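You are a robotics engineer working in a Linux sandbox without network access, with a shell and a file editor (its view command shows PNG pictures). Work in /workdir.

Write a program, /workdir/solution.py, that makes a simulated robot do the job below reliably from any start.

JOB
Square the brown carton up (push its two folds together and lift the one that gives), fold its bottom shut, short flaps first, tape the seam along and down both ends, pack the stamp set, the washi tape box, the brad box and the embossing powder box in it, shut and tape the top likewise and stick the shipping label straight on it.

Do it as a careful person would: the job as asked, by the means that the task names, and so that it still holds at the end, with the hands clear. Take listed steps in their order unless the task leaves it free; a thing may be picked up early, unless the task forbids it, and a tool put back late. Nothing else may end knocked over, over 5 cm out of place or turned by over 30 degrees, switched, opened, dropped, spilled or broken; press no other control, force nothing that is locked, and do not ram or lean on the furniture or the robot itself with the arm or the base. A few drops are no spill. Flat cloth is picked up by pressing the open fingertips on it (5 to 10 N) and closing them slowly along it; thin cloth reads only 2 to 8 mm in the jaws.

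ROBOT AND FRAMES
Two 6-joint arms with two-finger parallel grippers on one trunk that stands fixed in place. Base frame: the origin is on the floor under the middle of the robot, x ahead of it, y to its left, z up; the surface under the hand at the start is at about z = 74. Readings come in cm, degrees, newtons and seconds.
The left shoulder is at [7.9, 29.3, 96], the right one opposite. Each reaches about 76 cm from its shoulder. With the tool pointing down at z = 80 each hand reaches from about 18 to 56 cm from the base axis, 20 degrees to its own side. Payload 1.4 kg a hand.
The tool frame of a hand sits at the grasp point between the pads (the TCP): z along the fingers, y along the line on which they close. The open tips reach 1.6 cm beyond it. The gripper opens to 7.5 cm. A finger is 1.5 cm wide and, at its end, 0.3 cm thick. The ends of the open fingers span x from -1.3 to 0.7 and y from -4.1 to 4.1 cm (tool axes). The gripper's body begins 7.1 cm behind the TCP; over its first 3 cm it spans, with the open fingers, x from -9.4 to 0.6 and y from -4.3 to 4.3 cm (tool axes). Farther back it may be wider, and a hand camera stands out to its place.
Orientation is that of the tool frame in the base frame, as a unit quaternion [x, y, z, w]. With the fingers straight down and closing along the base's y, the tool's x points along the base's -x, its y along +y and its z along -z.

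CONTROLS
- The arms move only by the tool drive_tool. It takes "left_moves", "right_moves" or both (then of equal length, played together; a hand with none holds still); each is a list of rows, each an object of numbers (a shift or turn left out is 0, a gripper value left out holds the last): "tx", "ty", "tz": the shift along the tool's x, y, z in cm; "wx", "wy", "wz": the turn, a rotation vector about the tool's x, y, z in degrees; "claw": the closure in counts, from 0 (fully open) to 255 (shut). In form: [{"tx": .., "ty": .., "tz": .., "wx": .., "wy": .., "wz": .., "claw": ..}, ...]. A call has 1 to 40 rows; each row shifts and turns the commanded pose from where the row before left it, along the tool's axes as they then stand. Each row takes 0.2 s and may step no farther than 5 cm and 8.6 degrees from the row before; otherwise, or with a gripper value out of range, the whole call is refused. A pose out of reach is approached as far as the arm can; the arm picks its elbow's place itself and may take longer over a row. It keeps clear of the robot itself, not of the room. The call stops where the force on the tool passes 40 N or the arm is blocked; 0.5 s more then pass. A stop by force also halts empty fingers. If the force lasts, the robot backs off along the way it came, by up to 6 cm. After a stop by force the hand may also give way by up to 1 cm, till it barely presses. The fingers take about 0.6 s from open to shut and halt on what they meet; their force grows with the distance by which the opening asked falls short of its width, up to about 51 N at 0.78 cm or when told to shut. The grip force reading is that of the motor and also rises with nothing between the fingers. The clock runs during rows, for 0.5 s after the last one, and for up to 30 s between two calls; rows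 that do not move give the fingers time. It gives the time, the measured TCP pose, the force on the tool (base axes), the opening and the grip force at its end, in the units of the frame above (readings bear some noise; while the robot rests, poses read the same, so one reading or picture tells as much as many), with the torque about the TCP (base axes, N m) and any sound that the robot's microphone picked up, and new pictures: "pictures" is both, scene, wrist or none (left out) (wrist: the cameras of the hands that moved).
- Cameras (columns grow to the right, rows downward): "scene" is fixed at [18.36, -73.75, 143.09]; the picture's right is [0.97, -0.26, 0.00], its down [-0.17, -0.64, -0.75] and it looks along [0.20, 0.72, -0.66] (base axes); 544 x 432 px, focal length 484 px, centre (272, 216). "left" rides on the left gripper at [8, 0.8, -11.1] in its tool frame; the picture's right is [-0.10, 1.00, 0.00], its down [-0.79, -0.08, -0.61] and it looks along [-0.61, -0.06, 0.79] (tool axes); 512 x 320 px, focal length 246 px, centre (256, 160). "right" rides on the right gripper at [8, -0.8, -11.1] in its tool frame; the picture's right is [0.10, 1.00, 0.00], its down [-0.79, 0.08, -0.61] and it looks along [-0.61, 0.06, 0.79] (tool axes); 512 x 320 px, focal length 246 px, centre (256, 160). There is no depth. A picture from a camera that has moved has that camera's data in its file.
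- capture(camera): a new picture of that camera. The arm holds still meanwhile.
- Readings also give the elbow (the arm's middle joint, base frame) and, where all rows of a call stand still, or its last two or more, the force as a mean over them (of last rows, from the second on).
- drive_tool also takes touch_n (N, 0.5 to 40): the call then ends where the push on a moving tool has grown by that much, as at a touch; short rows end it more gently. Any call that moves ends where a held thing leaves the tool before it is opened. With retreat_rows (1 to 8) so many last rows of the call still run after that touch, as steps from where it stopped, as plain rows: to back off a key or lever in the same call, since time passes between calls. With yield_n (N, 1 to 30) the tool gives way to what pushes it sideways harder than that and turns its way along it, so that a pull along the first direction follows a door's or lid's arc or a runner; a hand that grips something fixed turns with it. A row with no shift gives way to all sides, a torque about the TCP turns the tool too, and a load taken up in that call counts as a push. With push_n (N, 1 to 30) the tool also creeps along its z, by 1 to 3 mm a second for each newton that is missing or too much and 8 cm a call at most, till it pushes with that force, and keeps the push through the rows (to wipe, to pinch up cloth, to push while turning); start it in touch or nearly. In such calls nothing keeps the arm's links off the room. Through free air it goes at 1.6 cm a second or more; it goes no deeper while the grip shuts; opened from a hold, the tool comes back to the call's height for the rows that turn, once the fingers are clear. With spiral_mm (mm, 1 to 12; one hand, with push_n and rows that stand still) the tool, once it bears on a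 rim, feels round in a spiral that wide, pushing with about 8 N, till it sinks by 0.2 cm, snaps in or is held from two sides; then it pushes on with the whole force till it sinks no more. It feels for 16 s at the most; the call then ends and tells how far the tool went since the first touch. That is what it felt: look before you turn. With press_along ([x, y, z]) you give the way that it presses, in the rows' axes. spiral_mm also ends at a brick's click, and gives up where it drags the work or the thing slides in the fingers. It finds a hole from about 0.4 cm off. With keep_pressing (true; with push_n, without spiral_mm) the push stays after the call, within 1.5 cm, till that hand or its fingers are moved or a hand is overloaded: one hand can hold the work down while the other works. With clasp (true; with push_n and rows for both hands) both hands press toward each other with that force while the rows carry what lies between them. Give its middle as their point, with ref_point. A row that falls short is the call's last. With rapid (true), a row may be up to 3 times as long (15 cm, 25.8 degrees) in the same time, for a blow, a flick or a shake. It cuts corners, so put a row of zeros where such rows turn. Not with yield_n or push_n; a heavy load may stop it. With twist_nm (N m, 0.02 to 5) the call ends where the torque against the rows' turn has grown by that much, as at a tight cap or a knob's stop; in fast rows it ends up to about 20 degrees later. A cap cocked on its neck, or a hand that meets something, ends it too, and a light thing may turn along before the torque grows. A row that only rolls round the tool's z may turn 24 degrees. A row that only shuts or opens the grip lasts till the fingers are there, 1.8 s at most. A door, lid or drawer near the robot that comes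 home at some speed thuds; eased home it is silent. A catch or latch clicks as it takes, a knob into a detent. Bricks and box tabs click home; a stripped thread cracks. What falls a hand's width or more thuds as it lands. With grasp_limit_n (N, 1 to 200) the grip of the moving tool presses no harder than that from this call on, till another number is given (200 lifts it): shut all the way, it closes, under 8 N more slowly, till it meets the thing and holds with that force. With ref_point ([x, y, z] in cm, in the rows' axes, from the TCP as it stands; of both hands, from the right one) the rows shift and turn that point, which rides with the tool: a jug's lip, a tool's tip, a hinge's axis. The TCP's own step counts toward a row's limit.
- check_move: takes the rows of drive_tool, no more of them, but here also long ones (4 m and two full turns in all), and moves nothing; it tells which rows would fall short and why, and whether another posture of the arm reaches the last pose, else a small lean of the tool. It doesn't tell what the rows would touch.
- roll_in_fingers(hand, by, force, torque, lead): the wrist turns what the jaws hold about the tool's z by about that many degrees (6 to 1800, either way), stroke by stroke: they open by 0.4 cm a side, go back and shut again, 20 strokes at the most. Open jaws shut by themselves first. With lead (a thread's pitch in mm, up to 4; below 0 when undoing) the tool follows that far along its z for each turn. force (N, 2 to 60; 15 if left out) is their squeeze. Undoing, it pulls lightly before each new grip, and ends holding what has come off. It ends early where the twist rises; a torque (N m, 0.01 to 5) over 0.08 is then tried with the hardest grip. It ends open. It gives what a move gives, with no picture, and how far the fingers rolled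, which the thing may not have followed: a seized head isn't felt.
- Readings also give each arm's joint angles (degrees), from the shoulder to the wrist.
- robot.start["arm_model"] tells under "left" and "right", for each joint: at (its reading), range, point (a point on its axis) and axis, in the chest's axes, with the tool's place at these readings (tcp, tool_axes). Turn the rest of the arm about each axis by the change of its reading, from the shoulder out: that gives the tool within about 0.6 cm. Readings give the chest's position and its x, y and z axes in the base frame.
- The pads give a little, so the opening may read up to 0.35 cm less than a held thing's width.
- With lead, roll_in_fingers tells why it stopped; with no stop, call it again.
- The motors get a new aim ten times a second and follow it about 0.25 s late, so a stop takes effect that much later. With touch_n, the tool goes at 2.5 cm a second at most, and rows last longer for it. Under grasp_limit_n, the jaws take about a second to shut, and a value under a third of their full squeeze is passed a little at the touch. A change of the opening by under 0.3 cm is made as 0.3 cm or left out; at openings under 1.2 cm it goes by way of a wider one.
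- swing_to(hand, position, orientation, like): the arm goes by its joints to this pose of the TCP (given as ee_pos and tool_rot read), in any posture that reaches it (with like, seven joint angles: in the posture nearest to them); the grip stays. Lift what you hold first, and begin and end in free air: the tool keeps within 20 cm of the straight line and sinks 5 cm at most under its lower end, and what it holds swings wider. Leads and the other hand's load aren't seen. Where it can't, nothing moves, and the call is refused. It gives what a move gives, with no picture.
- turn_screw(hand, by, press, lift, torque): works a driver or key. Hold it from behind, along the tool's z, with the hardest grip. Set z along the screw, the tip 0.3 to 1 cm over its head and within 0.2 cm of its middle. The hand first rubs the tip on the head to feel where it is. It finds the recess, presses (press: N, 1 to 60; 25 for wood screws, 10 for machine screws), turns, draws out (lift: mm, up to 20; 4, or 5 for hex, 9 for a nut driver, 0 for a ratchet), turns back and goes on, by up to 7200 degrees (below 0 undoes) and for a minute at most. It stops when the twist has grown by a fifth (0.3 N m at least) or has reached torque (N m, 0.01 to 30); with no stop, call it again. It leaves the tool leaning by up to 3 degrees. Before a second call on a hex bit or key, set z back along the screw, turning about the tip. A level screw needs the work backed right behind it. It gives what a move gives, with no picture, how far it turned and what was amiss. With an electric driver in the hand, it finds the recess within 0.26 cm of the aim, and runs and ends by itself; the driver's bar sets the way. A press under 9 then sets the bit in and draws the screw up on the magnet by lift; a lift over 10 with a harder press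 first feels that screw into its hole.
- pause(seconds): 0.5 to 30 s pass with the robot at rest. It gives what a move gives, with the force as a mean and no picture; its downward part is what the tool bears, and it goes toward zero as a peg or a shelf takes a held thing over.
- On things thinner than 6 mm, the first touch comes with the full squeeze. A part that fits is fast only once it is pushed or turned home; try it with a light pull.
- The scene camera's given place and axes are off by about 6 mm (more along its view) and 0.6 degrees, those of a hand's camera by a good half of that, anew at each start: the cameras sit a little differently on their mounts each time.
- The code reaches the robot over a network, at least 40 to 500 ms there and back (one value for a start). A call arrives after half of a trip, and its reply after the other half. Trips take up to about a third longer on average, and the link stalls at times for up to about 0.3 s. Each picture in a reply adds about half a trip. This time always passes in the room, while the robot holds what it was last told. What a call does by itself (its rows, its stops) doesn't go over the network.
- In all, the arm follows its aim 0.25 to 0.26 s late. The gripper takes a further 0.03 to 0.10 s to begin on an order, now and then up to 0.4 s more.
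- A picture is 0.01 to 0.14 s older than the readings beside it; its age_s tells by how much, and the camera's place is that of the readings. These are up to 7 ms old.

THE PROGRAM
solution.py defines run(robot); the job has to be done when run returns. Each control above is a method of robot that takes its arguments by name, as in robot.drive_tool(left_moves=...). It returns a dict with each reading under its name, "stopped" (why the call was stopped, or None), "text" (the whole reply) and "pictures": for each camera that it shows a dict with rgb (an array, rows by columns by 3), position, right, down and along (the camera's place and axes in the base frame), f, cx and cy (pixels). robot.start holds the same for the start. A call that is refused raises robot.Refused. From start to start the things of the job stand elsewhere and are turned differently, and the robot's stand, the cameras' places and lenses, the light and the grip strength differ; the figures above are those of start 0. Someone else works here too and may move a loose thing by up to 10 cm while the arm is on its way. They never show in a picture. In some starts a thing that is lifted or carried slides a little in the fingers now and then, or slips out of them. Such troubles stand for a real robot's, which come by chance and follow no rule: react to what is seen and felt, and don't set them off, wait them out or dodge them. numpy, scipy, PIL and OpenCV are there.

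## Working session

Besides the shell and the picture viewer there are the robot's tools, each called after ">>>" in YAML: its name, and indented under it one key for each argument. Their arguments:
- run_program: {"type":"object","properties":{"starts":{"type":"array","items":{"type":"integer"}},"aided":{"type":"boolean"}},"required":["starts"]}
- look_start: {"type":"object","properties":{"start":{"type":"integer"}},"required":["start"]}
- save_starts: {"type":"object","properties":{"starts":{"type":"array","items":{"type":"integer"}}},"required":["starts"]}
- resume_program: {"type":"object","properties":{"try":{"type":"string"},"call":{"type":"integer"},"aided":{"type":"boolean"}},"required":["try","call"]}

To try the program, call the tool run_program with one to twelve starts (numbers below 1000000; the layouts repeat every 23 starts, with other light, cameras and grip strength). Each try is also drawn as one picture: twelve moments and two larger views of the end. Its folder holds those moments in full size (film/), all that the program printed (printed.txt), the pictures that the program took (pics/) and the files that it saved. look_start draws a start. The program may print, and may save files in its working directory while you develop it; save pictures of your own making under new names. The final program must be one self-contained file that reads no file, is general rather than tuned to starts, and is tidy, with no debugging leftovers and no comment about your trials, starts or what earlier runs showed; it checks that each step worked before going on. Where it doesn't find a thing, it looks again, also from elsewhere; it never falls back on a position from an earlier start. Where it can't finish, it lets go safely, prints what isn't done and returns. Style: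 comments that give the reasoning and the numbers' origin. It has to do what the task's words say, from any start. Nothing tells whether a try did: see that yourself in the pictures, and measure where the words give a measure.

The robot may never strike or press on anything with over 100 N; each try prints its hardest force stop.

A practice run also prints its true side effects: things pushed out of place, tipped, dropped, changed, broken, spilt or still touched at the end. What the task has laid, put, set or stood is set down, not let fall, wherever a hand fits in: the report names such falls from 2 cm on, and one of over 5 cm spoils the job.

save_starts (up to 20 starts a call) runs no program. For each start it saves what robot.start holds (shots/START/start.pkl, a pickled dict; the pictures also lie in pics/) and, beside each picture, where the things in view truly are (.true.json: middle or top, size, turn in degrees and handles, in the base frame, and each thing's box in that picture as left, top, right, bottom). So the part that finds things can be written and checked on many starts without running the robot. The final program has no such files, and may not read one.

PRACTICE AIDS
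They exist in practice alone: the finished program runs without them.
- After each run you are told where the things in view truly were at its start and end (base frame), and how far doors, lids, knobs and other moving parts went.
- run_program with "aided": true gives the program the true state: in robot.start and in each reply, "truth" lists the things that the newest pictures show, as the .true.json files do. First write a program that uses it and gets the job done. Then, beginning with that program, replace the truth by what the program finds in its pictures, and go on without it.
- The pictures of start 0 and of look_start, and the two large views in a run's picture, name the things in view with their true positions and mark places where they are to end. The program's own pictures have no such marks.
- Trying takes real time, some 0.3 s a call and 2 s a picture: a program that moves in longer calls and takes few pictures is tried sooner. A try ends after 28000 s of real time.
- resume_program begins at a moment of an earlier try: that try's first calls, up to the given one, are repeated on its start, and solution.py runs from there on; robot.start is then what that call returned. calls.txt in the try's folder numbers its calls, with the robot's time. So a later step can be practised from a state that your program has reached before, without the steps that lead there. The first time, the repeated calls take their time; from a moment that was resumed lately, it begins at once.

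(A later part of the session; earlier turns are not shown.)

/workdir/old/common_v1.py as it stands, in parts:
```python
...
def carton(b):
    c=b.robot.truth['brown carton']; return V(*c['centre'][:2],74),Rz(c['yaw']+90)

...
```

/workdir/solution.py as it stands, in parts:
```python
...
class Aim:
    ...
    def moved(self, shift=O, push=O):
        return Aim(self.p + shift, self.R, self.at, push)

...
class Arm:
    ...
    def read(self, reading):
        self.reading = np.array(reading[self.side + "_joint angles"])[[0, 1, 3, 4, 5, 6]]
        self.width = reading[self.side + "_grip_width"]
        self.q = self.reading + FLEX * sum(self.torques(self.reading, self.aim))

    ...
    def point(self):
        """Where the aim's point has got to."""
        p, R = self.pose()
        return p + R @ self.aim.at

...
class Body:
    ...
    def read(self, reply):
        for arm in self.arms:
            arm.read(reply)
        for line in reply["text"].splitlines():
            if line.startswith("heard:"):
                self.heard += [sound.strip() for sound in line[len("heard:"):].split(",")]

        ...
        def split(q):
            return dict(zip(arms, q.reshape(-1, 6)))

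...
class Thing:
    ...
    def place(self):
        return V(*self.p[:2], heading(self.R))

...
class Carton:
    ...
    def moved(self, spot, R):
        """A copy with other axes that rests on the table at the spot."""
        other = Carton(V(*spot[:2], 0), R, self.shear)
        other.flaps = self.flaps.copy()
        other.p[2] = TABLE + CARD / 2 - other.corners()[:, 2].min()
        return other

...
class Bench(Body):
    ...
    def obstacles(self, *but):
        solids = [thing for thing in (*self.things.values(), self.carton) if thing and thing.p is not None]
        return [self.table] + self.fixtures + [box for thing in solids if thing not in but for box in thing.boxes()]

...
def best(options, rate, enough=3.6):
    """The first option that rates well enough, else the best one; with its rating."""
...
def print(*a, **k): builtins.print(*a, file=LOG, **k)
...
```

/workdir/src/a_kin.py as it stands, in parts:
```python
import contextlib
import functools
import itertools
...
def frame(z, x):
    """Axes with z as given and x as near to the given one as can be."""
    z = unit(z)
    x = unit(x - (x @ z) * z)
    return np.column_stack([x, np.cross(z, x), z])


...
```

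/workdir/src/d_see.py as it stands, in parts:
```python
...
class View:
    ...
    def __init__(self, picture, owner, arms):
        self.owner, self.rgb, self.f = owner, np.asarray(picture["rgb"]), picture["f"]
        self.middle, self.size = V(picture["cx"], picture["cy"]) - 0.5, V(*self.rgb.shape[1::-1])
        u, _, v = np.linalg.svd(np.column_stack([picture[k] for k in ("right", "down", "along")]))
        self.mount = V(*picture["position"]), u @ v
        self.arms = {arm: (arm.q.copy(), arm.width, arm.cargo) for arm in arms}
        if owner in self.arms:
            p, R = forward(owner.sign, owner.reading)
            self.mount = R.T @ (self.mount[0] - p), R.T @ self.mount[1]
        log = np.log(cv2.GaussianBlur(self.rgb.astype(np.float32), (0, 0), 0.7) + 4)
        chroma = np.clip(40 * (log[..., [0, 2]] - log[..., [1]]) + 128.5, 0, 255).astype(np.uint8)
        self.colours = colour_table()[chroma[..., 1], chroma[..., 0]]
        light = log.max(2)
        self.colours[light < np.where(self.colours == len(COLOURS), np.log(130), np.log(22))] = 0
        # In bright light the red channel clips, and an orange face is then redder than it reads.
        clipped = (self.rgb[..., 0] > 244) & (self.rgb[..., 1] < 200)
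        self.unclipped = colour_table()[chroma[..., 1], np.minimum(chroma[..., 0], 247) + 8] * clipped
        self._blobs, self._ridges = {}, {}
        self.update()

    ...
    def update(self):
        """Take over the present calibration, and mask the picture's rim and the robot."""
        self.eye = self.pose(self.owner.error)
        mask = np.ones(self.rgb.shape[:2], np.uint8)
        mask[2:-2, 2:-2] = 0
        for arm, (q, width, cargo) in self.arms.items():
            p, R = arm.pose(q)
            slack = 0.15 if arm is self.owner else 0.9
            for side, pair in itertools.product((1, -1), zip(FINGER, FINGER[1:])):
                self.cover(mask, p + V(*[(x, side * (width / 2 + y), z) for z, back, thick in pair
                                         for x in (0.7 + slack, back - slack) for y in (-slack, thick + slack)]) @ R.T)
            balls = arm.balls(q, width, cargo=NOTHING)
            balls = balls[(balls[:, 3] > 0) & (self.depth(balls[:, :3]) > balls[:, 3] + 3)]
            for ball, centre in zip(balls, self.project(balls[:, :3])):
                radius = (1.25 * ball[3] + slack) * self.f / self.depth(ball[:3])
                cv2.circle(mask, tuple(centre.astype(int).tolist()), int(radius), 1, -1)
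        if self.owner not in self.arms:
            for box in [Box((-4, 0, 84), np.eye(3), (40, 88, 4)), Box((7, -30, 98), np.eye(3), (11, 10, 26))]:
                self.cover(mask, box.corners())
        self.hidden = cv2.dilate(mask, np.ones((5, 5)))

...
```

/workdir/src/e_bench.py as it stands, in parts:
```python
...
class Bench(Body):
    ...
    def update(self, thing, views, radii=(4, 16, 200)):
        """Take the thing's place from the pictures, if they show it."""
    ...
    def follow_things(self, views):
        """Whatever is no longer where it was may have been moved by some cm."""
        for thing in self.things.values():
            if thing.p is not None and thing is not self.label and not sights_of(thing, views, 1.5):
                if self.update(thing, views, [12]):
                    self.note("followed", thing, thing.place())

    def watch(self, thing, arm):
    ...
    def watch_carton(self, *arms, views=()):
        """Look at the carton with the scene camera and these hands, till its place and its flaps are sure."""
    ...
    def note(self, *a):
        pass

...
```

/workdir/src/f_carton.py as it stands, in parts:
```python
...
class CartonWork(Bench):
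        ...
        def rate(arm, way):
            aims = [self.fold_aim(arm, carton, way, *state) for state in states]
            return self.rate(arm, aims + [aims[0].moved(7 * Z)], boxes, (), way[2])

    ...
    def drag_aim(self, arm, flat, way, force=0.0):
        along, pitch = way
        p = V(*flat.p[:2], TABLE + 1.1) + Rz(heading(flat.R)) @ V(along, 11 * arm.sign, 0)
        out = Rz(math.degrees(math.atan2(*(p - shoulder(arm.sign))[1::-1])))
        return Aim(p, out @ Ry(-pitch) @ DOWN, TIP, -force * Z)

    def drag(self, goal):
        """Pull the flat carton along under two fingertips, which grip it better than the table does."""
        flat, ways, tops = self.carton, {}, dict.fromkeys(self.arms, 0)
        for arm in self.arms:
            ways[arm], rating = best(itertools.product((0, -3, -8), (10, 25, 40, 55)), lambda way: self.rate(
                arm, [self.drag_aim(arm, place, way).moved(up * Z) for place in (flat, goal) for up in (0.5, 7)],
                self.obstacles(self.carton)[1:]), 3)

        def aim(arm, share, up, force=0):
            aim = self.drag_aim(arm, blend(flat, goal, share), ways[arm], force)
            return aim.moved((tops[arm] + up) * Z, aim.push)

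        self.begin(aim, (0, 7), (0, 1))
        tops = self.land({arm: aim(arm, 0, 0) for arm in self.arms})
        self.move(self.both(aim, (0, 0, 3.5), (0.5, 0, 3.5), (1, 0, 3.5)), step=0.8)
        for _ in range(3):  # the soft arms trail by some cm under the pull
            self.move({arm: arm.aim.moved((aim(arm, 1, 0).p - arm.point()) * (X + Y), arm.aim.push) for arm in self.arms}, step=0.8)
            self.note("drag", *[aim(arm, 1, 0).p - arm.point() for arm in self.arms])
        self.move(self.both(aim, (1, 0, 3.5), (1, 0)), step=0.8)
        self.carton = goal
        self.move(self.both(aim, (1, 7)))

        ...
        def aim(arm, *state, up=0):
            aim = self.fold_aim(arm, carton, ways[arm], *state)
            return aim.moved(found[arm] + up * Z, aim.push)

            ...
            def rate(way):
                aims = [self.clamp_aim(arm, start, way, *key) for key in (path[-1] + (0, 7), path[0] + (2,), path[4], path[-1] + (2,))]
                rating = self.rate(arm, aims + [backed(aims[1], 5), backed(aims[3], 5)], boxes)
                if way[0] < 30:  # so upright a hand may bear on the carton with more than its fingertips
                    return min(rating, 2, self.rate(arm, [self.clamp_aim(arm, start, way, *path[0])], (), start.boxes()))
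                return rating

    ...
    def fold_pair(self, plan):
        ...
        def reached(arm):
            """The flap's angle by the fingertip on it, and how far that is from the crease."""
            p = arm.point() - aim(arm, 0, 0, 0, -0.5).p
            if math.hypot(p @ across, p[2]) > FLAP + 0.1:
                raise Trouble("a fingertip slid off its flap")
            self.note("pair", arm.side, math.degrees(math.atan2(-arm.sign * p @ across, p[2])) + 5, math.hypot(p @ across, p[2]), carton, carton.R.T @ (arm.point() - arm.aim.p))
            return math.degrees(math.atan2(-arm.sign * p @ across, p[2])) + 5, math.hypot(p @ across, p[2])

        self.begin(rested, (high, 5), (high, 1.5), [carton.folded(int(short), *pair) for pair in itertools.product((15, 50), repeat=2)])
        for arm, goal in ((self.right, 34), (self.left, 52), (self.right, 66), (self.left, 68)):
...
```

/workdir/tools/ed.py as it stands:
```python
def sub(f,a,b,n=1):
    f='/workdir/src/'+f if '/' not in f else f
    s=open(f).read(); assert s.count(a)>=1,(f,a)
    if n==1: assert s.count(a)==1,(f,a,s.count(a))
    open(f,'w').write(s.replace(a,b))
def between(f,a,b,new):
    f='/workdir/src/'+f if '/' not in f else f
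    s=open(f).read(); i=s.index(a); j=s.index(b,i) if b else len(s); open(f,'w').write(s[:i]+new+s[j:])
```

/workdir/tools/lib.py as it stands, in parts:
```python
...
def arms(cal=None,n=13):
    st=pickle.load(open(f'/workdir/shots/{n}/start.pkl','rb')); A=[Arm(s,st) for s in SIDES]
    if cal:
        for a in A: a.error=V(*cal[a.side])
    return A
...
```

```bash
cd /workdir && sed -n '14,245p;291,380p' src/h_pack.py
```

```text
class PackWork(TapeWork):
    def __init__(self, robot):
        super().__init__(robot)
        self.lifted = []  # the boxes that have been held over the carton
        self.label_stage = "on the feeder"

    @staticmethod
    def box_aim(thing, p, R, way):
        """The fingers 1.9 cm deep on the box's long sides; the jaws straighten a box that lies askew in them."""
        pitch, along, turned = way
        I = R @ Rz(turned)
        return Aim(p + R @ V(along * np.sign(cos(turned)), 0, thing.height - 0.3), I @ Ry(pitch) @ DOWN, O)

    def rate_grip(self, arm, thing, place, way):
        aim = self.box_aim(thing, *thing.on_table(place), way)
        return self.rate(arm, [aim, backed(aim, 3), backed(aim, 10), aim.moved(7 * Z)], self.obstacles(thing)[1:], (), 6.8)

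    def slot_aims(self, carton, thing):
        """From above the flaps down to the floor."""
        (x, y, tilt), grip = SLOTS[thing.name]
        length, width, height = thing.solids[0][1]
        z = CARD - HEIGHT / 2 + height / 2 * cos(tilt) + width / 2 * abs(sin(tilt))
        return [self.box_aim(thing, carton.p + carton.R @ V(x * across, y * along, z + up), carton.R @ Ry(-lean) @ Rz(90), (*grip, 0))
                for across, along, up, lean in ((0.1, 0.7, 17.5, 22), (0.2, 0.85, 11, 4 + tilt / 3), (1, 1, 5, tilt), (1, 1, 0, tilt))]

    def rate_packing(self, carton):
        """Best where the right hand reaches in and a hand's width is left between the carton and the boxes."""
        goods = [self.things[name] for name in GOODS]
        aims = [aim for thing in goods for aim in self.slot_aims(carton, thing)]
        waiting = [box for thing in goods if thing.p is not None for box in thing.boxes()]
        return min(self.rate(self.right, aims, self.obstacles(self.carton)[1:], (), 5),
                   max(clearance(carton.balls(), waiting) / 4 - 0.5, 0.1))

    def pick(self, arm, thing, way):
        self.seize(arm, thing, lambda place: self.box_aim(thing, *thing.on_table(place), way), 7.3, thing.solids[0][1][1], SQUEEZE)
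        p, R = arm.aim.pose()
        arm.cargo = np.c_[(thing.boxes()[0].corners() - p) @ R, np.full(8, 0.3)]
        self.put_back = functools.partial(self.set_down, arm, thing, arm.aim, thing.place())
        self.move({arm: arm.aim.moved(7 * Z)})

    def set_down(self, arm, thing, aim, place):
        if arm.width > 1.5:
            self.go({arm: aim.moved(7 * Z)}, but=[thing])
            self.move({arm: aim.moved(1.5 * Z)})
            self.settle(arm)
            self.move({arm: aim.moved(-0.3 * Z)}, step=0.6)
            thing.p, thing.R = thing.on_table(place)
        self.let_go(arm, 6.5)

    def plan_direct(self, thing, place):
        ways = [(*SLOTS[thing.name][1], turned) for turned in (0, 180)]
        return best(ways, lambda way: self.rate_grip(self.right, thing, place, way), 3)

    def grips(self, thing, place):
        """The good ways for either hand to take a box, each with its rating."""
        arms = [arm for arm in self.arms if norm((place - shoulder(arm.sign))[:2]) < 68]
        grips = [(arm, (-pitch, 0, turned + skew)) for skew in (0, 15, -15, 28, -28) for pitch in (0, 15, 30, -15, 45, -30)
                 for turned in (0, 180) for arm in arms]
        for arm, way in grips:
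            rating = self.rate_grip(arm, thing, place, way) - abs(wrap(way[2], 180)) / 25
            if rating > -0.3:
                yield arm, way, rating

    def relay(self, thing):
        """Set a box down where the right hand can take it the way it has to go in; False if there is no way to."""
        start, boxes = thing.place(), self.obstacles(thing)[1:] + STAND
        grips = sorted(self.grips(thing, start), key=lambda g: -min(g[2], 2.5))[:8]
        spots = [V(x, y, TABLE + 2) for x in np.arange(self.near_edge + 5, 58, 2.5) for y in np.arange(-44, start[1] + 12, 2.5)]
        spots = [p for p in spots if grips and clearance(V(*p, 6)[None], boxes) > 0]
        spots.sort(key=lambda p: norm(p[:2] - start[:2]))
        goals = [place for p in spots for place in (V(*p[:2], yaw) for yaw in range(-90, 90, 30))
                 if self.plan_direct(thing, place)[1] > 2]

        def rate(option):
            (arm, way, rating), goal, turned = option
            return min(rating + 1, self.rate_grip(arm, thing, goal, (way[0], 0, turned)))

        option, rating = best(itertools.product(grips, goals, (0, 180)), rate, 2.2)
        self.note("relay", thing, start, len(goals), len(grips), option and (option[0][0].side, option[0][1:], option[1:]), rating)
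        if rating < 0:
            return False
        (arm, way, _), goal, turned = option
        self.park(self.other(arm))
        self.pick(arm, thing, way)
        self.set_down(arm, thing, self.box_aim(thing, *thing.on_table(goal), (way[0], 0, turned)), goal)
        return True

    @staticmethod
    def pull_aim(arm, thing, shift, way, share, up=0.0, force=0.0):
        """The back of the shut fingertips on a box's top, near its trailing edge so that it does not tip."""
        pitch, swing, roll = way
        room = np.array(thing.solids[0][1][:2]) / 2 - 1.2
        p = thing.p + thing.height * Z - unit(shift) * (room / (np.abs(unit(shift) @ thing.R)[:2] + 1e-6)).min()
        out = Rz(math.degrees(math.atan2(*(thing.p - shoulder(arm.sign))[1::-1])) + swing)
        return Aim(p + share * shift + up * Z, out @ Ry(-pitch) @ Rz(roll) @ DOWN, TIP,
                   force * (0.5 * min(share, 1) * unit(shift) - Z))

    def rate_spot(self, thing, place):
        """By the best grip there; a place that is only nearer to the middle of the hands' reach is worth a little, too."""
        nearer = (norm(thing.p[:2] - (35, -5)) - norm(place[:2] - (35, -5))) / 20
        return max(nearer, best(self.grips(thing, place), lambda grip: grip[2], 2.5)[1])

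    def make_room(self):
        """Slide the box that is nearest to the carton farther off."""
        balls = self.carton.balls()

        def gap(thing, place):
            return clearance(balls, [Box(*thing.on_table(place), thing.solids[0][1])])

        goods = [self.things[name] for name in GOODS if self.things[name].p is not None]
        if goods:
            thing = min(goods, key=lambda thing: gap(thing, thing.place()))
            self.watch(thing, self.left)
            self.pull(thing, lambda place: min(self.rate_spot(thing, place), (gap(thing, place) - gap(thing, thing.place())) / 3))

    def pull(self, thing, worth):
        """Slide a box under a fingertip to a place that is worth more."""
        start, boxes = thing.place(), self.obstacles(thing)[1:]
        corners = np.c_[thing.boxes()[0].corners(), np.zeros(8)]
        gap = min(1, clearance(corners, boxes) - 0.2)

        def hand(option):
            shift, arm, way = option
            return self.rate(arm, [self.pull_aim(arm, thing, shift, way, *key) for key in ((0, 0, 4), (1, 0, 4), (0, 6), (1, 6))], boxes)

        def plan(shift):
            goal = start + shift
            if goal[0] < self.near_edge + 5 or min(clearance(corners + k * V(*shift, 0), boxes) for k in (0.3, 0.6, 1)) < gap:
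                return None, -9
            ways = itertools.product([shift], self.arms, itertools.product((25, 40, 55, 65), (0, 30, -30), (90, -90)))
            option, rating = best(ways, hand, 2.5)
            return option, min(rating, worth(goal)) if rating > 0 else rating

        shifts = [Rz(angle) @ V(far, 0, 0) for far in (6, 10, 14) for angle in (180, 150, 210, 120, 240, 90, 270, 60, 300, 30, 330, 0)]
        option, rating = best(map(plan, shifts), lambda plan: plan[1], 2.2)[0]
        self.note("pull", thing, start, option and (option[0], option[1].side, option[2]), rating)
        if rating < 0:
            raise Trouble("the %s is out of reach" % thing.name)
        shift, arm, way = option

        def aim(*key):
            return self.pull_aim(arm, thing, shift, way, *key)

        self.park(self.other(arm))
        self.go({arm: aim(0, 6)}, {arm: 0})
        self.confirm(thing, arm)
        self.move({arm: aim(0, 1)})
        self.settle(arm)
        top = self.land({arm: aim(0)})[arm]
        self.move({arm: [aim(0, top, 4), aim(0.2, top, 4), aim(1, top, 4), aim(1, top)]}, step=0.7)
        self.move({arm: aim(1, 6)})
        thing.p = thing.p + shift

    def fetch(self, thing):
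        """Get a box into the right hand."""
        for _ in range(6):
            self.watch(thing, min(self.arms, key=lambda a: norm(shoulder(a.sign) - thing.p)))
            way, rating = self.plan_direct(thing, thing.place())
            if rating > 0.8:
                self.park(self.left)
                return self.pick(self.right, thing, way)
            if not self.relay(thing):
                self.pull(thing, functools.partial(self.rate_spot, thing))
        raise Trouble("the right hand cannot take the " + thing.name)

    def lower(self, thing):
        """Set the box on the carton's floor; if it lands on a neighbour or a flap, try a little beside."""
        arm = self.right
        self.go({arm: self.slot_aims(self.carton, thing)[0]}, but=[thing])
        self.watch_carton(arm, views=self.look(arm))
        carton = self.carton
        above, entry, hover, floor = aims = self.slot_aims(carton, thing)
        if self.rate(arm, aims, self.obstacles(carton, thing)[1:], (), 5) < -0.5:
            raise Trouble("the carton is not where it was")
        self.lifted.append(thing)
        self.move({arm: above})
        self.settle(arm)
        self.move({arm: entry}, step=1.2)
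        for aside in np.sign(SLOTS[thing.name][0][0]) * V(0, 0.6, -0.6, 1.1):
            self.move({arm: hover.moved(aside * carton.R[:, 0])}, step=1.2)
            self.settle(arm, within=0.3)
            self.move({arm: floor.moved(aside * carton.R[:, 0])}, step=0.8)
            self.note("slot", thing, carton.R.T @ (arm.point() - arm.aim.p))
            if arm.point()[2] < floor.p[2] + 1.6:
                break
        else:
            self.move({arm: [hover, entry, above]}, step=1.5)
            raise Trouble("the %s does not go down" % thing.name)
        if thing.name == [*GOODS][-1]:  # the last one has come down clear of the first, and is slid up to it
            down, along = arm.aim, carton.R[:, 1]
            self.move({arm: [down.moved(0.3 * Z), down.moved(0.3 * Z - 2.2 * along), down.moved(-1.6 * along)]}, step=0.5)
            self.note("slid", carton.R.T @ (arm.point() - arm.aim.p))
        arm.cargo, self.put_back = NOTHING, None
        self.grip({arm: arm.width + 1.1})
        self.move({arm: [arm.aim.moved(2.5 * Z), hover, entry, above]}, step=1.5)

    def top_inside(self, thing, view):
        """Where the box's top shows through the opening: points 0.25 cm apart, in the carton's frame."""
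        carton, z = self.carton, CARD + 2 * thing.height - HEIGHT / 2
        grid = np.array(list(itertools.product(np.arange(-6.5, 6.6, 0.25), np.arange(-9.5, 9.6, 0.25), [z])))
        points = carton.p + grid @ carton.R.T
        shown = (view.shows(thing.name, points) & ~carton.hides(view.eye[0], points, -1)).reshape(53, 77).astype(np.uint8)
        for operation, size in ((cv2.MORPH_OPEN, 2), (cv2.MORPH_CLOSE, 3), (cv2.MORPH_OPEN, 5)):  # dark card is speckled
            shown = cv2.morphologyEx(shown, operation, np.ones((size, size)))
        return grid[shown.ravel() > 0]

    def in_carton(self, thing):
        """Whether a third of the box's top (10 square cm) shows, from where the hand is or from somewhere else."""
        for attempt in range(4):
            for view in self.peer(self.right, self.carton.corners(), 28, 42, lean=0.25) if attempt else self.look(self.right):
                self.note("inside", thing, len(self.top_inside(thing, view)) / 16)
                if len(self.top_inside(thing, view)) / 16 > 10:
                    return True
        return False

    def pack(self, thing):
        self.know_carton()
        if thing not in self.lifted or not self.in_carton(thing):
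            self.bring(self.rate_packing, (15, 5, 25), V(40, -20), 0)
            self.fetch(thing)
            self.lower(thing)
            if not self.in_carton(thing):
                raise Trouble("the %s is not in the carton" % thing.name)
        thing.p = None

    @staticmethod
    def shove_aim(carton, thing, y, up=0.0):
        """The straight edge of the shut fingers on a box's left end, leaning so that the slanted one clears the wall."""
        x, _, tilt = 0.6 * V(*SLOTS[thing.name][0])
        z = CARD + 2 * thing.height - HEIGHT / 2 - 0.9 + up
        return Aim(carton.p + carton.R @ V(x, y, z), carton.R @ Ry(-tilt) @ Rz(90) @ Ry(-3 - 4.3 * y) @ DOWN, V(0.7, 0, 1.6))


    def rate_labelling(self, carton):
        boxes, aims = self.obstacles(self.carton), self.laying_aims(carton)
        return min(self.rate(self.left, aims[::5] + [aims[-1].moved(4 * carton.R[:, 1])], boxes),
                   self.rate(self.right, [self.dab_aim(carton, *key) for key in ((0, -12, 6), (2.5, 4.5), (-2.5, -4.5))], boxes))

    def peel_label(self):
        """Pinch the edge that stands off the feeder, and draw the label off its backing."""
        left, label = self.left, self.label
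        self.watch(label, left)

        def pinch(back, up=0.0):
            R = label.R if label.R[0, 0] > 0 else label.R @ Rz(180)
            return self.label_aim(label.p, R, -5.7 - back, 0.4 + up, 62)

        self.go({left: pinch(7, 3.5)}, {left: 3})
        self.verify("label", label.p, self.look(left)[0].shows("white", label.p + (CUBE * (9, 6, 0)) @ label.R.T).mean() >= 0.5)
        self.move({left: pinch(3, 0.6)})
        self.settle(left)
        self.move({left: pinch(0)}, step=0.8)
        self.settle(left)
        self.grip({left: 0}, grasp_limit_n=FULL_GRIP)
        self.move({left: [pinch(3, 1.5), pinch(8, 5), pinch(12, 12)]}, step=0.8)
        self.note("peeled", left.width)
        self.label_stage = "in the hand"
        left.cargo = np.array([(0, 0, z, 4) for z in (4, 8)], float)

    def find_label(self, pose, spread):
        """How far the label is off where it should be, by the right hand's camera; pose(offsets) gives its place."""
        label, (p, R), views = self.label, pose(O), []
        for _ in range(3):
            views += self.peer(self.right, p + label.parts[0][1] @ R.T, 22, 38, unit(-R[:, 2] - Z), 0.3)
            x = O
            for within in (5, 2):
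                sights = sights_of(label, views, within, pose(x))
                x = fit_pose(sights, pose, x, spread)
            self.note("label", x, agreement(sights, *pose(x)), len(views))
            if agreement(sights, *pose(x)) > 0.33:
                return x
        return None

    def lay_label(self):
        """It sticks to the lower finger too, so the right hand pins it while the left one lets go."""
        left, right, carton = self.left, self.right, self.carton
        aims = self.laying_aims(carton)
        self.go({left: aims[0].moved(3 * Z)}, pace=0.6)
        p, R = left.pose()

        def hanging(x):
            axes = R @ frame(Y, Z) @ Rz(x[0]) @ Ry(DROOP + x[2])
            return p + R @ V(x[1], 0, 1) + 4.8 * axes[:, 0], axes

        off = self.find_label(hanging, V(15, 1.5, 15))
        if off is None and self.update(self.label, self.peer(right, self.label.p[None], 24, 55) + self.look(self.scene), [4]):
            self.label_stage, left.cargo = "on the feeder", NOTHING
            raise Trouble("the label has not come off")
        if off is not None and abs(off[0]) > 9:  # it has turned in the fingers; its droop alone can look like 5 degrees
            aims = [Aim(aim.p + aim.R[:, 2], aim.R @ Ry(-off[0]), V(off[1], 0, 1)) for aim in aims]
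        self.go({right: self.dab_aim(carton, 0, -14, 6)}, {right: 0})
        self.check_carton()
        left.cargo = NOTHING
        self.move({left: aims[0]})
        self.settle(left)
        self.move({left: aims[1:]}, step=0.7)
        self.label_stage = "laid"
        self.move({right: [self.dab_aim(carton, 0, 0, *key) for key in ((4,), (0,), (0, 10))]}, step=1)
        self.grip({left: 1.2})
        self.move({left: [aims[-1].moved(4 * carton.R[:, 1]), aims[-1].moved(8 * carton.R[:, 1] + 5 * Z)]}, step=0.8)
        self.move({right: [self.dab_aim(carton, 0, 0), self.dab_aim(carton, 0, 0, 3)]})
        self.park(left)

    def stick_label(self):
        if self.label_stage == "on the feeder":
            self.bring(self.rate_labelling, (25, 15, 35), V(40, -14))
            self.peel_label()
        self.watched or self.watch_carton(self.right)
        if self.label_stage == "in the hand":
            self.lay_label()
        # Wiping would drag the carton along, so the label is dabbed down.
        self.go({self.right: self.dab_aim(self.carton, 0, 0, 3)}, {self.right: 0})
        for x, y in ((0, 4.3), (2.3, 4.3), (2.3, -4.3), (-2.3, -4.3), (-2.3, 4.3)):
            self.move({self.right: [self.dab_aim(self.carton, x, y, *key) for key in ((3,), (0,), (0, 7), (0,), (3,))]}, step=1.5)
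        self.watch_carton(self.right)
        top, R = self.carton.p + (HEIGHT / 2 + CARD) * Z, self.carton.R @ Rz(90)
        off = self.find_label(lambda x: (top + R @ V(x[1], x[2], 0), R @ Rz(x[0])), V(20, 3, 3))
        if off is None or abs(off[0]) > 10:
            raise Trouble("the label does not lie straight on the carton")
```

```bash
cd /workdir && cat > /tmp/e6.py <<'EOF'
exec(open('tools/ed.py').read())
sub('src/e_bench.py','''                if self.update(thing, views, [12]):
                    self.note("followed", thing, thing.place())
''','''                self.update(thing, views, [12])
''')
sub('src/h_pack.py','''        self.watched or self.watch_carton(self.right)
''','''        if not self.watched:
            self.watch_carton(self.right)
''')
sub('src/f_carton.py','''            self.note("pair", arm.side, math.degrees(math.atan2(-arm.sign * p @ across, p[2])) + 5, math.hypot(p @ across, p[2]), carton, carton.R.T @ (arm.point() - arm.aim.p))
            return math.degrees(math.atan2(-arm.sign * p @ across, p[2])) + 5, math.hypot(p @ across, p[2])
''','''            self.note("pair", arm.side, math.degrees(math.atan2(-arm.sign * p @ across, p[2])) + 5, math.hypot(p @ across, p[2]), carton, carton.R.T @ (arm.point() - arm.aim.p))
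            # The tip stands off the card's middle by 0.5 cm, which is 5 degrees at this lever.
            return math.degrees(math.atan2(-arm.sign * p @ across, p[2])) + 5, math.hypot(p @ across, p[2])
''')
sub('src/a_kin.py','import contextlib\n','''"""Square a flat carton, tape its bottom, pack four boxes, tape its top and stick the label on it.

Lengths are in cm, angles in degrees and forces in N, in the robot's base frame. The arms' readings are off by up to
some cm, so the program first calibrates arms and cameras against each other on the things that lie on the table.
The joints are soft: a force is exerted by commanding the joints ahead of the contact, by their stiffness.
Every step begins by looking how things stand and ends by checking its work, so a step that goes wrong is run again.
"""
import contextlib
''')
EOF
python /tmp/e6.py
cat > tools/final.py <<'EOF'
# final.py : builds the final-form solution.py (no notes, no dev code)
import ast,glob,sys
s=''.join(open(f).read() for f in sorted(glob.glob('/workdir/src/[a-z]_*.py')))
lines=s.split('\n'); kill=set()
for n in ast.walk(ast.parse(s)):
    if isinstance(n,ast.Expr) and isinstance(n.value,ast.Call) and isinstance(n.value.func,ast.Attribute) and n.value.func.attr=='note':
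        kill|=set(range(n.lineno-1,n.end_lineno))
    if isinstance(n,ast.FunctionDef) and n.name=='note':
        kill|=set(range(n.lineno-1,n.end_lineno+1))
out='\n'.join(l for k,l in enumerate(lines) if k not in kill)
tree=ast.parse(out); assert '.note(' not in out
# unused locals and names
for f in ast.walk(tree):
    if isinstance(f,ast.FunctionDef):
        st={n.id for n in ast.walk(f) if isinstance(n,ast.Name) and isinstance(n.ctx,ast.Store)}|{a.arg for a in f.args.args}
        ld={n.id for n in ast.walk(f) if isinstance(n,ast.Name) and isinstance(n.ctx,ast.Load)}
        u=st-ld-{'_','self'}
        if u: print('unused in',f.name,u)
used={n.id for n in ast.walk(tree) if isinstance(n,ast.Name) and isinstance(n.ctx,ast.Load)}|{n.attr for n in ast.walk(tree) if isinstance(n,ast.Attribute) and isinstance(n.ctx,ast.Load)}
defs={n.name for n in ast.walk(tree) if isinstance(n,(ast.FunctionDef,ast.ClassDef))}|{n.id for t in tree.body if isinstance(t,ast.Assign) for n in ast.walk(t) if isinstance(n,ast.Name) and isinstance(n.ctx,ast.Store)}|{n.attr for n in ast.walk(tree) if isinstance(n,ast.Attribute) and isinstance(n.ctx,ast.Store)}
print('never used:',defs-used-{'run','__init__'})
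print('lines',out.count('\n'),'longest',sorted((len(l),k+1) for k,l in enumerate(out.split('\n')))[-8:], 'over120', sum(len(l)>120 for l in out.split('\n')), 'over130', sum(len(l)>130 for l in out.split('\n')))
open('/workdir/solution.py','w').write(out)
EOF
python tools/final.py && python -c "
import solution" && grep -n -i "trial\|start [0-9]\|earlier\|debug\|print(" solution.py | head -30
```

```text
unused in update {'cargo'}
unused in drag {'rating'}
unused in slot_aims {'length'}
never used: set()
lines 2704 longest [(133, 1542), (134, 2268), (135, 1606), (135, 2269), (135, 2378), (136, 1799), (137, 2368), (138, 1814)] over120 56 over130 11
966:            trial = match_carton(fit[0].sheared(fit[0].shear + step), views, 1.8, 3)
967:            if trial[1] <= fit[1]:
969:            fit = trial
975:    trial, before, scores = carton.moved(carton.p, carton.R), carton.flaps[0, k], []
977:    for trial.flaps[0, k] in angles:
979:                          for view, pieces in zip(views, carton_pieces(trial, views, [4 + k]))))
1976:        boxes, trial = self.obstacles(self.gun)[1:] + STAND, make_things()["tape gun"]
1979:            trial.p, trial.R = trial.on_table(place)
1980:            balls = np.c_[trial.p + GUN_BALLS[:, :3] @ trial.R.T, GUN_BALLS[:, 3]]
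1981:            stretch = norm((trial.p - shoulder(-1))[:2]) - 48  # farther out the arm sags by over 6 cm under the gun
2669:                print("Trying again:", trouble)
2699:            print("Giving up:", error)
2700:            print("Not done:", "; ".join(name for name, _ in steps[k:-1]))
2704:    print("The carton is packed, taped and labelled.")
```

```bash
cd /workdir && cat > /tmp/e7.py <<'EOF'
exec(open('tools/ed.py').read())
sub('src/d_see.py','(arm.q.copy(), arm.width, arm.cargo) for arm in arms}','(arm.q.copy(), arm.width) for arm in arms}')
sub('src/d_see.py','for arm, (q, width, cargo) in self.arms.items():','for arm, (q, width) in self.arms.items():')
sub('src/f_carton.py','''            ways[arm], rating = best(itertools.product((0, -3, -8), (10, 25, 40, 55)), lambda way: self.rate(
                arm, [self.drag_aim(arm, place, way).moved(up * Z) for place in (flat, goal) for up in (0.5, 7)],
                self.obstacles(self.carton)[1:]), 3)
''','''            ways[arm] = best(itertools.product((0, -3, -8), (10, 25, 40, 55)), lambda way: self.rate(
                arm, [self.drag_aim(arm, place, way).moved(up * Z) for place in (flat, goal) for up in (0.5, 7)],
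                self.obstacles(self.carton)[1:]), 3)[0]
''')
sub('src/h_pack.py','length, width, height = thing.solids[0][1]','_, width, height = thing.solids[0][1]')
import re
for f,n in (('src/d_see.py','other'),('src/g_tape.py','model')):
    s=open(f).read(); open(f,'w').write(re.sub(r'\btrial\b',n,s))
EOF
python /tmp/e7.py; grep -n "arms\[" tools/lib.py | head; python tools/final.py && cp solution.py bak/final_130.py && rm -rf bak/src_130 && cp -r src bak/src_130; export OMP_NUM_THREADS=1 OPENBLAS_NUM_THREADS=1; python tools/world.py 1,2 | cut -c1-200
```

```text
never used: set()
lines 2704 longest [(133, 1542), (134, 2268), (135, 1606), (135, 2269), (135, 2378), (136, 1799), (137, 2368), (138, 1814)] over120 56 over130 11
1 ok 31s calls 512 rows 4515 pics 152 | bring -0.4 C(42,-16,-5) 2.5 | bring -59.3 C(40,-14,15) 2.7 | bring -1.1 C(42,-18,35) 3.0 | bring -1.5 C(40,-16,-5) 2.9 | bring -0.4 C(40,-14,5) 3.4 | bring 0.1 
2 ok 32s calls 505 rows 4529 pics 153 | drag C(32,-18,0) | bring -3.0 C(38,-30,-5) 1.8 | bring -52.8 C(38,-14,15) 3.0 | bring -2.0 C(42,-20,35) 3.4 | bring -34.5 C(38,-18,5) 3.4 | bring 0.1 C(34,-28,1
```

>>> run_program:
  starts: [40,43,46,47,48,49,50,51,52,53,54,55]
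  aided: false

```text
start 40: the program ran to its end; ended at 1773 s after 960 calls; force stops 0; side effects: none; picture: runs/130_start40/film.png
truly, at the start (base frame, cm): stamp set middle [45.2, 7.3, 75.5], turned -13.0 degrees; brown carton inside top [42.1, -12.5, 81.3], turned -80.0 degrees; washi tape box middle [43.8, 16.3, 75.9], turned -77.0 degrees; brad box middle [55.3, 4.6, 75.2], turned -163.0 degrees; embossing powder box middle [55.7, 14.3, 75.7], turned 144.0 degrees; shipping label middle [69.5, 12.0, 81.5], turned -87.0 degrees; brown carton left bottom flap middle [37.9, -10.1, 74.8], turned to 0.0 degrees (shut 90.0, open 0.0); brown carton front bottom flap middle [38.0, -13.1, 74.2], turned to 0.0 degrees (shut 90.0, open 0.0); brown carton back bottom flap middle [40.3, -26.9, 75.1], turned to 0.0 degrees (shut 90.0, open 0.0); brown carton right bottom flap middle [41.2, -29.9, 74.4], turned to -0.0 degrees (shut 90.0, open 0.0); brown carton left wall middle [45.8, -8.8, 74.8], turned to 2.0 degrees (shut 90.0, open 0.0); brown carton back wall middle [48.6, -25.6, 75.1], turned to 178.0 degrees (shut 90.0, open 0.0); brown carton right wall middle [49.1, -28.6, 74.4], turned to 2.0 degrees (shut 90.0, open 0.0); brown carton left top flap middle [53.7, -7.5, 74.8], turned to 0.0 degrees (shut 90.0, open 0.0); brown carton front top flap middle [54.6, -10.4, 74.2], turned to 0.0 degrees (shut 90.0, open 0.0); brown carton back top flap middle [56.9, -24.2, 75.1], turned to 0.0 degrees (shut 90.0, open 0.0)
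truly, at the end (base frame, cm): brown carton middle [49.2, -19.4, 79.0], turned -54.0 degrees; shipping label middle [44.4, -24.3, 84.0], turned -143.0 degrees; brown carton back wall middle [38.0, -28.3, 79.0], turned to 92.3 degrees (shut 90.0, open 0.0); brown carton back top flap middle [40.8, -26.2, 83.8], turned to 90.2 degrees (shut 90.0, open 0.0); brown carton right top flap middle [47.4, -29.2, 83.4], turned to 90.0 degrees (shut 90.0, open 0.0); brown carton right wall middle [49.6, -32.0, 79.0], turned to 87.7 degrees (shut 90.0, open 0.0); brown carton left top flap middle [39.8, -18.4, 83.0], turned to 97.3 degrees (shut 90.0, open 0.0); red tape gun middle [51.9, -47.3, 76.9], turned 9.0 degrees; folded purple t-shirt middle [43.5, -77.0, 77.0], turned -89.0 degrees; brown carton front top flap middle [46.4, -21.5, 83.8], turned to 90.3 degrees (shut 90.0, open 0.0); folded purple t-shirt middle [44.1, -76.4, 75.0], turned -91.0 degrees; brown carton left wall middle [37.6, -15.6, 79.0], turned to 87.7 degrees (shut 90.0, open 0.0)
truly, parts that move: brown carton left bottom flap turns from 90 (shut) to 0 (open) degrees: 0 at the start, 0 to 157.8 on the way, 89.7 at the end; brown carton front bottom flap turns from 90 (shut) to 0 (open) degrees: 0 at the start, -4.4 to 90.5 on the way, 90 at the end; brown carton back bottom flap turns from 90 (shut) to 0 (open) degrees: 0 at the start, -5.7 to 90.6 on the way, 90 at the end; brown carton right bottom flap turns from 90 (shut) to 0 (open) degrees: -0 at the start, -0 to 162.8 on the way, 89.7 at the end; brown carton left wall turns from 90 (shut) to 0 (open) degrees: 2 at the start, 2 to 135 on the way, 87.7 at the end; brown carton back wall turns from 90 (shut) to 0 (open) degrees: 178 at the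 start, 45 to 178 on the way, 92.3 at the end; brown carton right wall turns from 90 (shut) to 0 (open) degrees: 2 at the start, 2 to 135 on the way, 87.7 at the end; brown carton left top flap turns from 90 (shut) to 0 (open) degrees: 0 at the start, -52.1 to 160.5 on the way, 97.3 at the end
The carton is packed, taped and labelled.

start 43: the program ran to its end; ended at 2611 s after 1074 calls; force stops 0; side effects: none; picture: runs/130_start43/film.png
truly, at the start (base frame, cm): stamp set middle [43.1, 9.8, 75.5], turned 146.0 degrees; brown carton inside top [43.9, -7.0, 81.3], turned -91.0 degrees; washi tape box middle [37.9, 18.6, 75.9], turned 2.0 degrees; brad box middle [54.9, 9.0, 75.2], turned -58.0 degrees; embossing powder box middle [54.2, 20.4, 75.7], turned -162.0 degrees; shipping label middle [63.6, 16.5, 81.5], turned -90.0 degrees; brown carton front bottom flap middle [39.8, -6.9, 74.2], turned to 0.0 degrees (shut 90.0, open 0.0); brown carton left bottom flap middle [40.2, -3.9, 74.8], turned to 0.0 degrees (shut 90.0, open 0.0); brown carton back bottom flap middle [39.6, -20.9, 75.1], turned to 0.0 degrees (shut 90.0, open 0.0); brown carton right bottom flap middle [40.0, -23.9, 74.4], turned to -0.0 degrees (shut 90.0, open 0.0); brown carton left wall middle [48.2, -4.0, 74.8], turned to 2.0 degrees (shut 90.0, open 0.0); brown carton back wall middle [48.0, -21.0, 75.1], turned to 178.0 degrees (shut 90.0, open 0.0); brown carton right wall middle [48.0, -24.0, 74.4], turned to 2.0 degrees (shut 90.0, open 0.0); brown carton left top flap middle [56.2, -4.1, 74.8], turned to 0.0 degrees (shut 90.0, open 0.0); brown carton front top flap middle [56.5, -7.1, 74.2], turned to 0.0 degrees (shut 90.0, open 0.0); brown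 carton back top flap middle [56.4, -21.1, 75.1], turned to 0.0 degrees (shut 90.0, open 0.0)
truly, at the end (base frame, cm): brown carton middle [47.0, -12.2, 79.0], turned -68.0 degrees; embossing powder box middle [42.5, -12.4, 76.3], turned 109.0 degrees; shipping label middle [63.6, 16.5, 81.5], turned -90.0 degrees; folded purple t-shirt middle [43.5, -71.9, 77.0], turned -89.0 degrees
truly, parts that move: brown carton front bottom flap turns from 90 (shut) to 0 (open) degrees: 0 at the start, -1.9 to 90.6 on the way, 90 at the end; brown carton left bottom flap turns from 90 (shut) to 0 (open) degrees: 0 at the start, 0 to 157.9 on the way, 89.7 at the end; brown carton back bottom flap turns from 90 (shut) to 0 (open) degrees: 0 at the start, -2.8 to 90.5 on the way, 90 at the end; brown carton right bottom flap turns from 90 (shut) to 0 (open) degrees: -0 at the start, -0 to 157.3 on the way, 89.7 at the end; brown carton left wall turns from 90 (shut) to 0 (open) degrees: 2 at the start, 2 to 135 on the way, 87.9 at the end; brown carton back wall turns from 90 (shut) to 0 (open) degrees: 178 at the start, 45 to 178 on the way, 91.7 at the end; brown carton right wall turns from 90 (shut) to 0 (open) degrees: 2 at the start, 2 to 135 on the way, 88.3 at the end; brown carton left top flap turns from 90 (shut) to 0 (open) degrees: 0 at the start, -52.3 to 133 on the way, 80.1 at the end
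Trying again: the flaps are out of reach
Trying again: the flaps are out of reach
Trying again: the flaps are out of reach
Trying again: stopped in row 1 (left hand): the arm was blocked; the commanded pose is now the measured one
Trying again: the flaps are out of reach
Giving up: the flaps jam
Not done: fold the top shut; tape the top; put the tape gun back; stick the label on

start 46: the program ran to its end; ended at 2040 s after 1024 calls; force stops 0; side effects: none; picture: runs/130_start46/film.png
truly, at the start (base frame, cm): stamp set middle [30.0, 6.8, 75.5], turned 0.0 degrees; brown carton inside top [27.8, -8.9, 81.3], turned -81.0 degrees; washi tape box middle [29.7, 13.8, 75.9], turned -170.0 degrees; brad box middle [50.7, 0.7, 75.2], turned -5.0 degrees; embossing powder box middle [44.0, 10.8, 75.7], turned 153.0 degrees; shipping label middle [56.9, 12.6, 81.5], turned -93.0 degrees; brown carton left bottom flap middle [23.6, -6.6, 74.8], turned to 0.0 degrees (shut 90.0, open 0.0); brown carton front bottom flap middle [23.7, -9.6, 74.2], turned to 0.0 degrees (shut 90.0, open 0.0); brown carton left wall middle [31.5, -5.3, 74.8], turned to 2.0 degrees (shut 90.0, open 0.0); brown carton left top flap middle [39.4, -4.0, 74.8], turned to 0.0 degrees (shut 90.0, open 0.0); brown carton back bottom flap middle [26.0, -23.4, 75.1], turned to 0.0 degrees (shut 90.0, open 0.0); brown carton front top flap middle [40.3, -6.9, 74.2], turned to 0.0 degrees (shut 90.0, open 0.0); brown carton back wall middle [34.3, -22.0, 75.1], turned to 178.0 degrees (shut 90.0, open 0.0); brown carton back top flap middle [42.6, -20.7, 75.1], turned to 0.0 degrees (shut 90.0, open 0.0)
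truly, at the end (base frame, cm): brown carton middle [47.7, -18.1, 79.0], turned -54.0 degrees; shipping label middle [42.0, -22.2, 84.0], turned -145.0 degrees; label feeder middle [59.5, 12.5, 77.7], turned -93.0 degrees
truly, parts that move: brown carton left bottom flap turns from 90 (shut) to 0 (open) degrees: 0 at the start, 0 to 157.3 on the way, 89.7 at the end; brown carton front bottom flap turns from 90 (shut) to 0 (open) degrees: 0 at the start, -9.3 to 91 on the way, 90 at the end; brown carton left wall turns from 90 (shut) to 0 (open) degrees: 2 at the start, 2 to 135 on the way, 90 at the end; brown carton left top flap turns from 90 (shut) to 0 (open) degrees: 0 at the start, -54.7 to 154.5 on the way, 93.5 at the end; brown carton back bottom flap turns from 90 (shut) to 0 (open) degrees: 0 at the start, -7.3 to 90.9 on the way, 90 at the end; brown carton front top flap turns from 90 (shut) to 0 (open) degrees: 0 at the start, -2.6 to 90.4 on the way, 90.3 at the end; brown carton back wall turns from 90 (shut) to 0 (open) degrees: 178 at the start, 45 to 178 on the way, 90 at the end; brown carton back top flap turns from 90 (shut) to 0 (open) degrees: 0 at the start, -1 to 90.4 on the way, 90.2 at the end
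Trying again: the flaps jam
Trying again: missed the embossing powder box
Trying again: stopped in row 1 (left hand): the arm was blocked (hand on something outside); the commanded pose is now the measured one
The carton is packed, taped and labelled.

start 47: the program ran to its end; ended at 1822 s after 962 calls; force stops 0; side effects: none; picture: runs/130_start47/film.png
truly, at the start (base frame, cm): brown carton middle [38.0, -20.5, 74.2], turned -72.0 degrees; stamp set middle [32.2, -0.2, 75.5], turned 12.0 degrees; brown carton inside top [34.0, -21.8, 81.3], turned -72.0 degrees; washi tape box middle [27.1, 8.6, 75.9], turned -94.0 degrees; brad box middle [42.7, 0.9, 75.2], turned 5.0 degrees; embossing powder box middle [33.9, 9.1, 75.7], turned -98.0 degrees; shipping label middle [51.1, 5.9, 81.5], turned -92.0 degrees; brown carton back bottom flap middle [34.3, -36.4, 75.1], turned to 0.0 degrees (shut 90.0, open 0.0); brown carton back wall middle [42.2, -33.9, 75.1], turned to 178.0 degrees (shut 90.0, open 0.0); brown carton front bottom flap middle [30.0, -23.1, 74.2], turned to 0.0 degrees (shut 90.0, open 0.0); brown carton left bottom flap middle [29.4, -20.1, 74.8], turned to 0.0 degrees (shut 90.0, open 0.0); brown carton left wall middle [37.1, -17.7, 74.8], turned to 2.0 degrees (shut 90.0, open 0.0); brown carton back top flap middle [50.2, -31.3, 75.1], turned to 0.0 degrees (shut 90.0, open 0.0); brown carton front top flap middle [46.0, -18.0, 74.2], turned to 0.0 degrees (shut 90.0, open 0.0); brown carton left top flap middle [44.7, -15.2, 74.8], turned to 0.0 degrees (shut 90.0, open 0.0); red tape gun middle [42.4, -51.9, 76.9], turned 10.0 degrees
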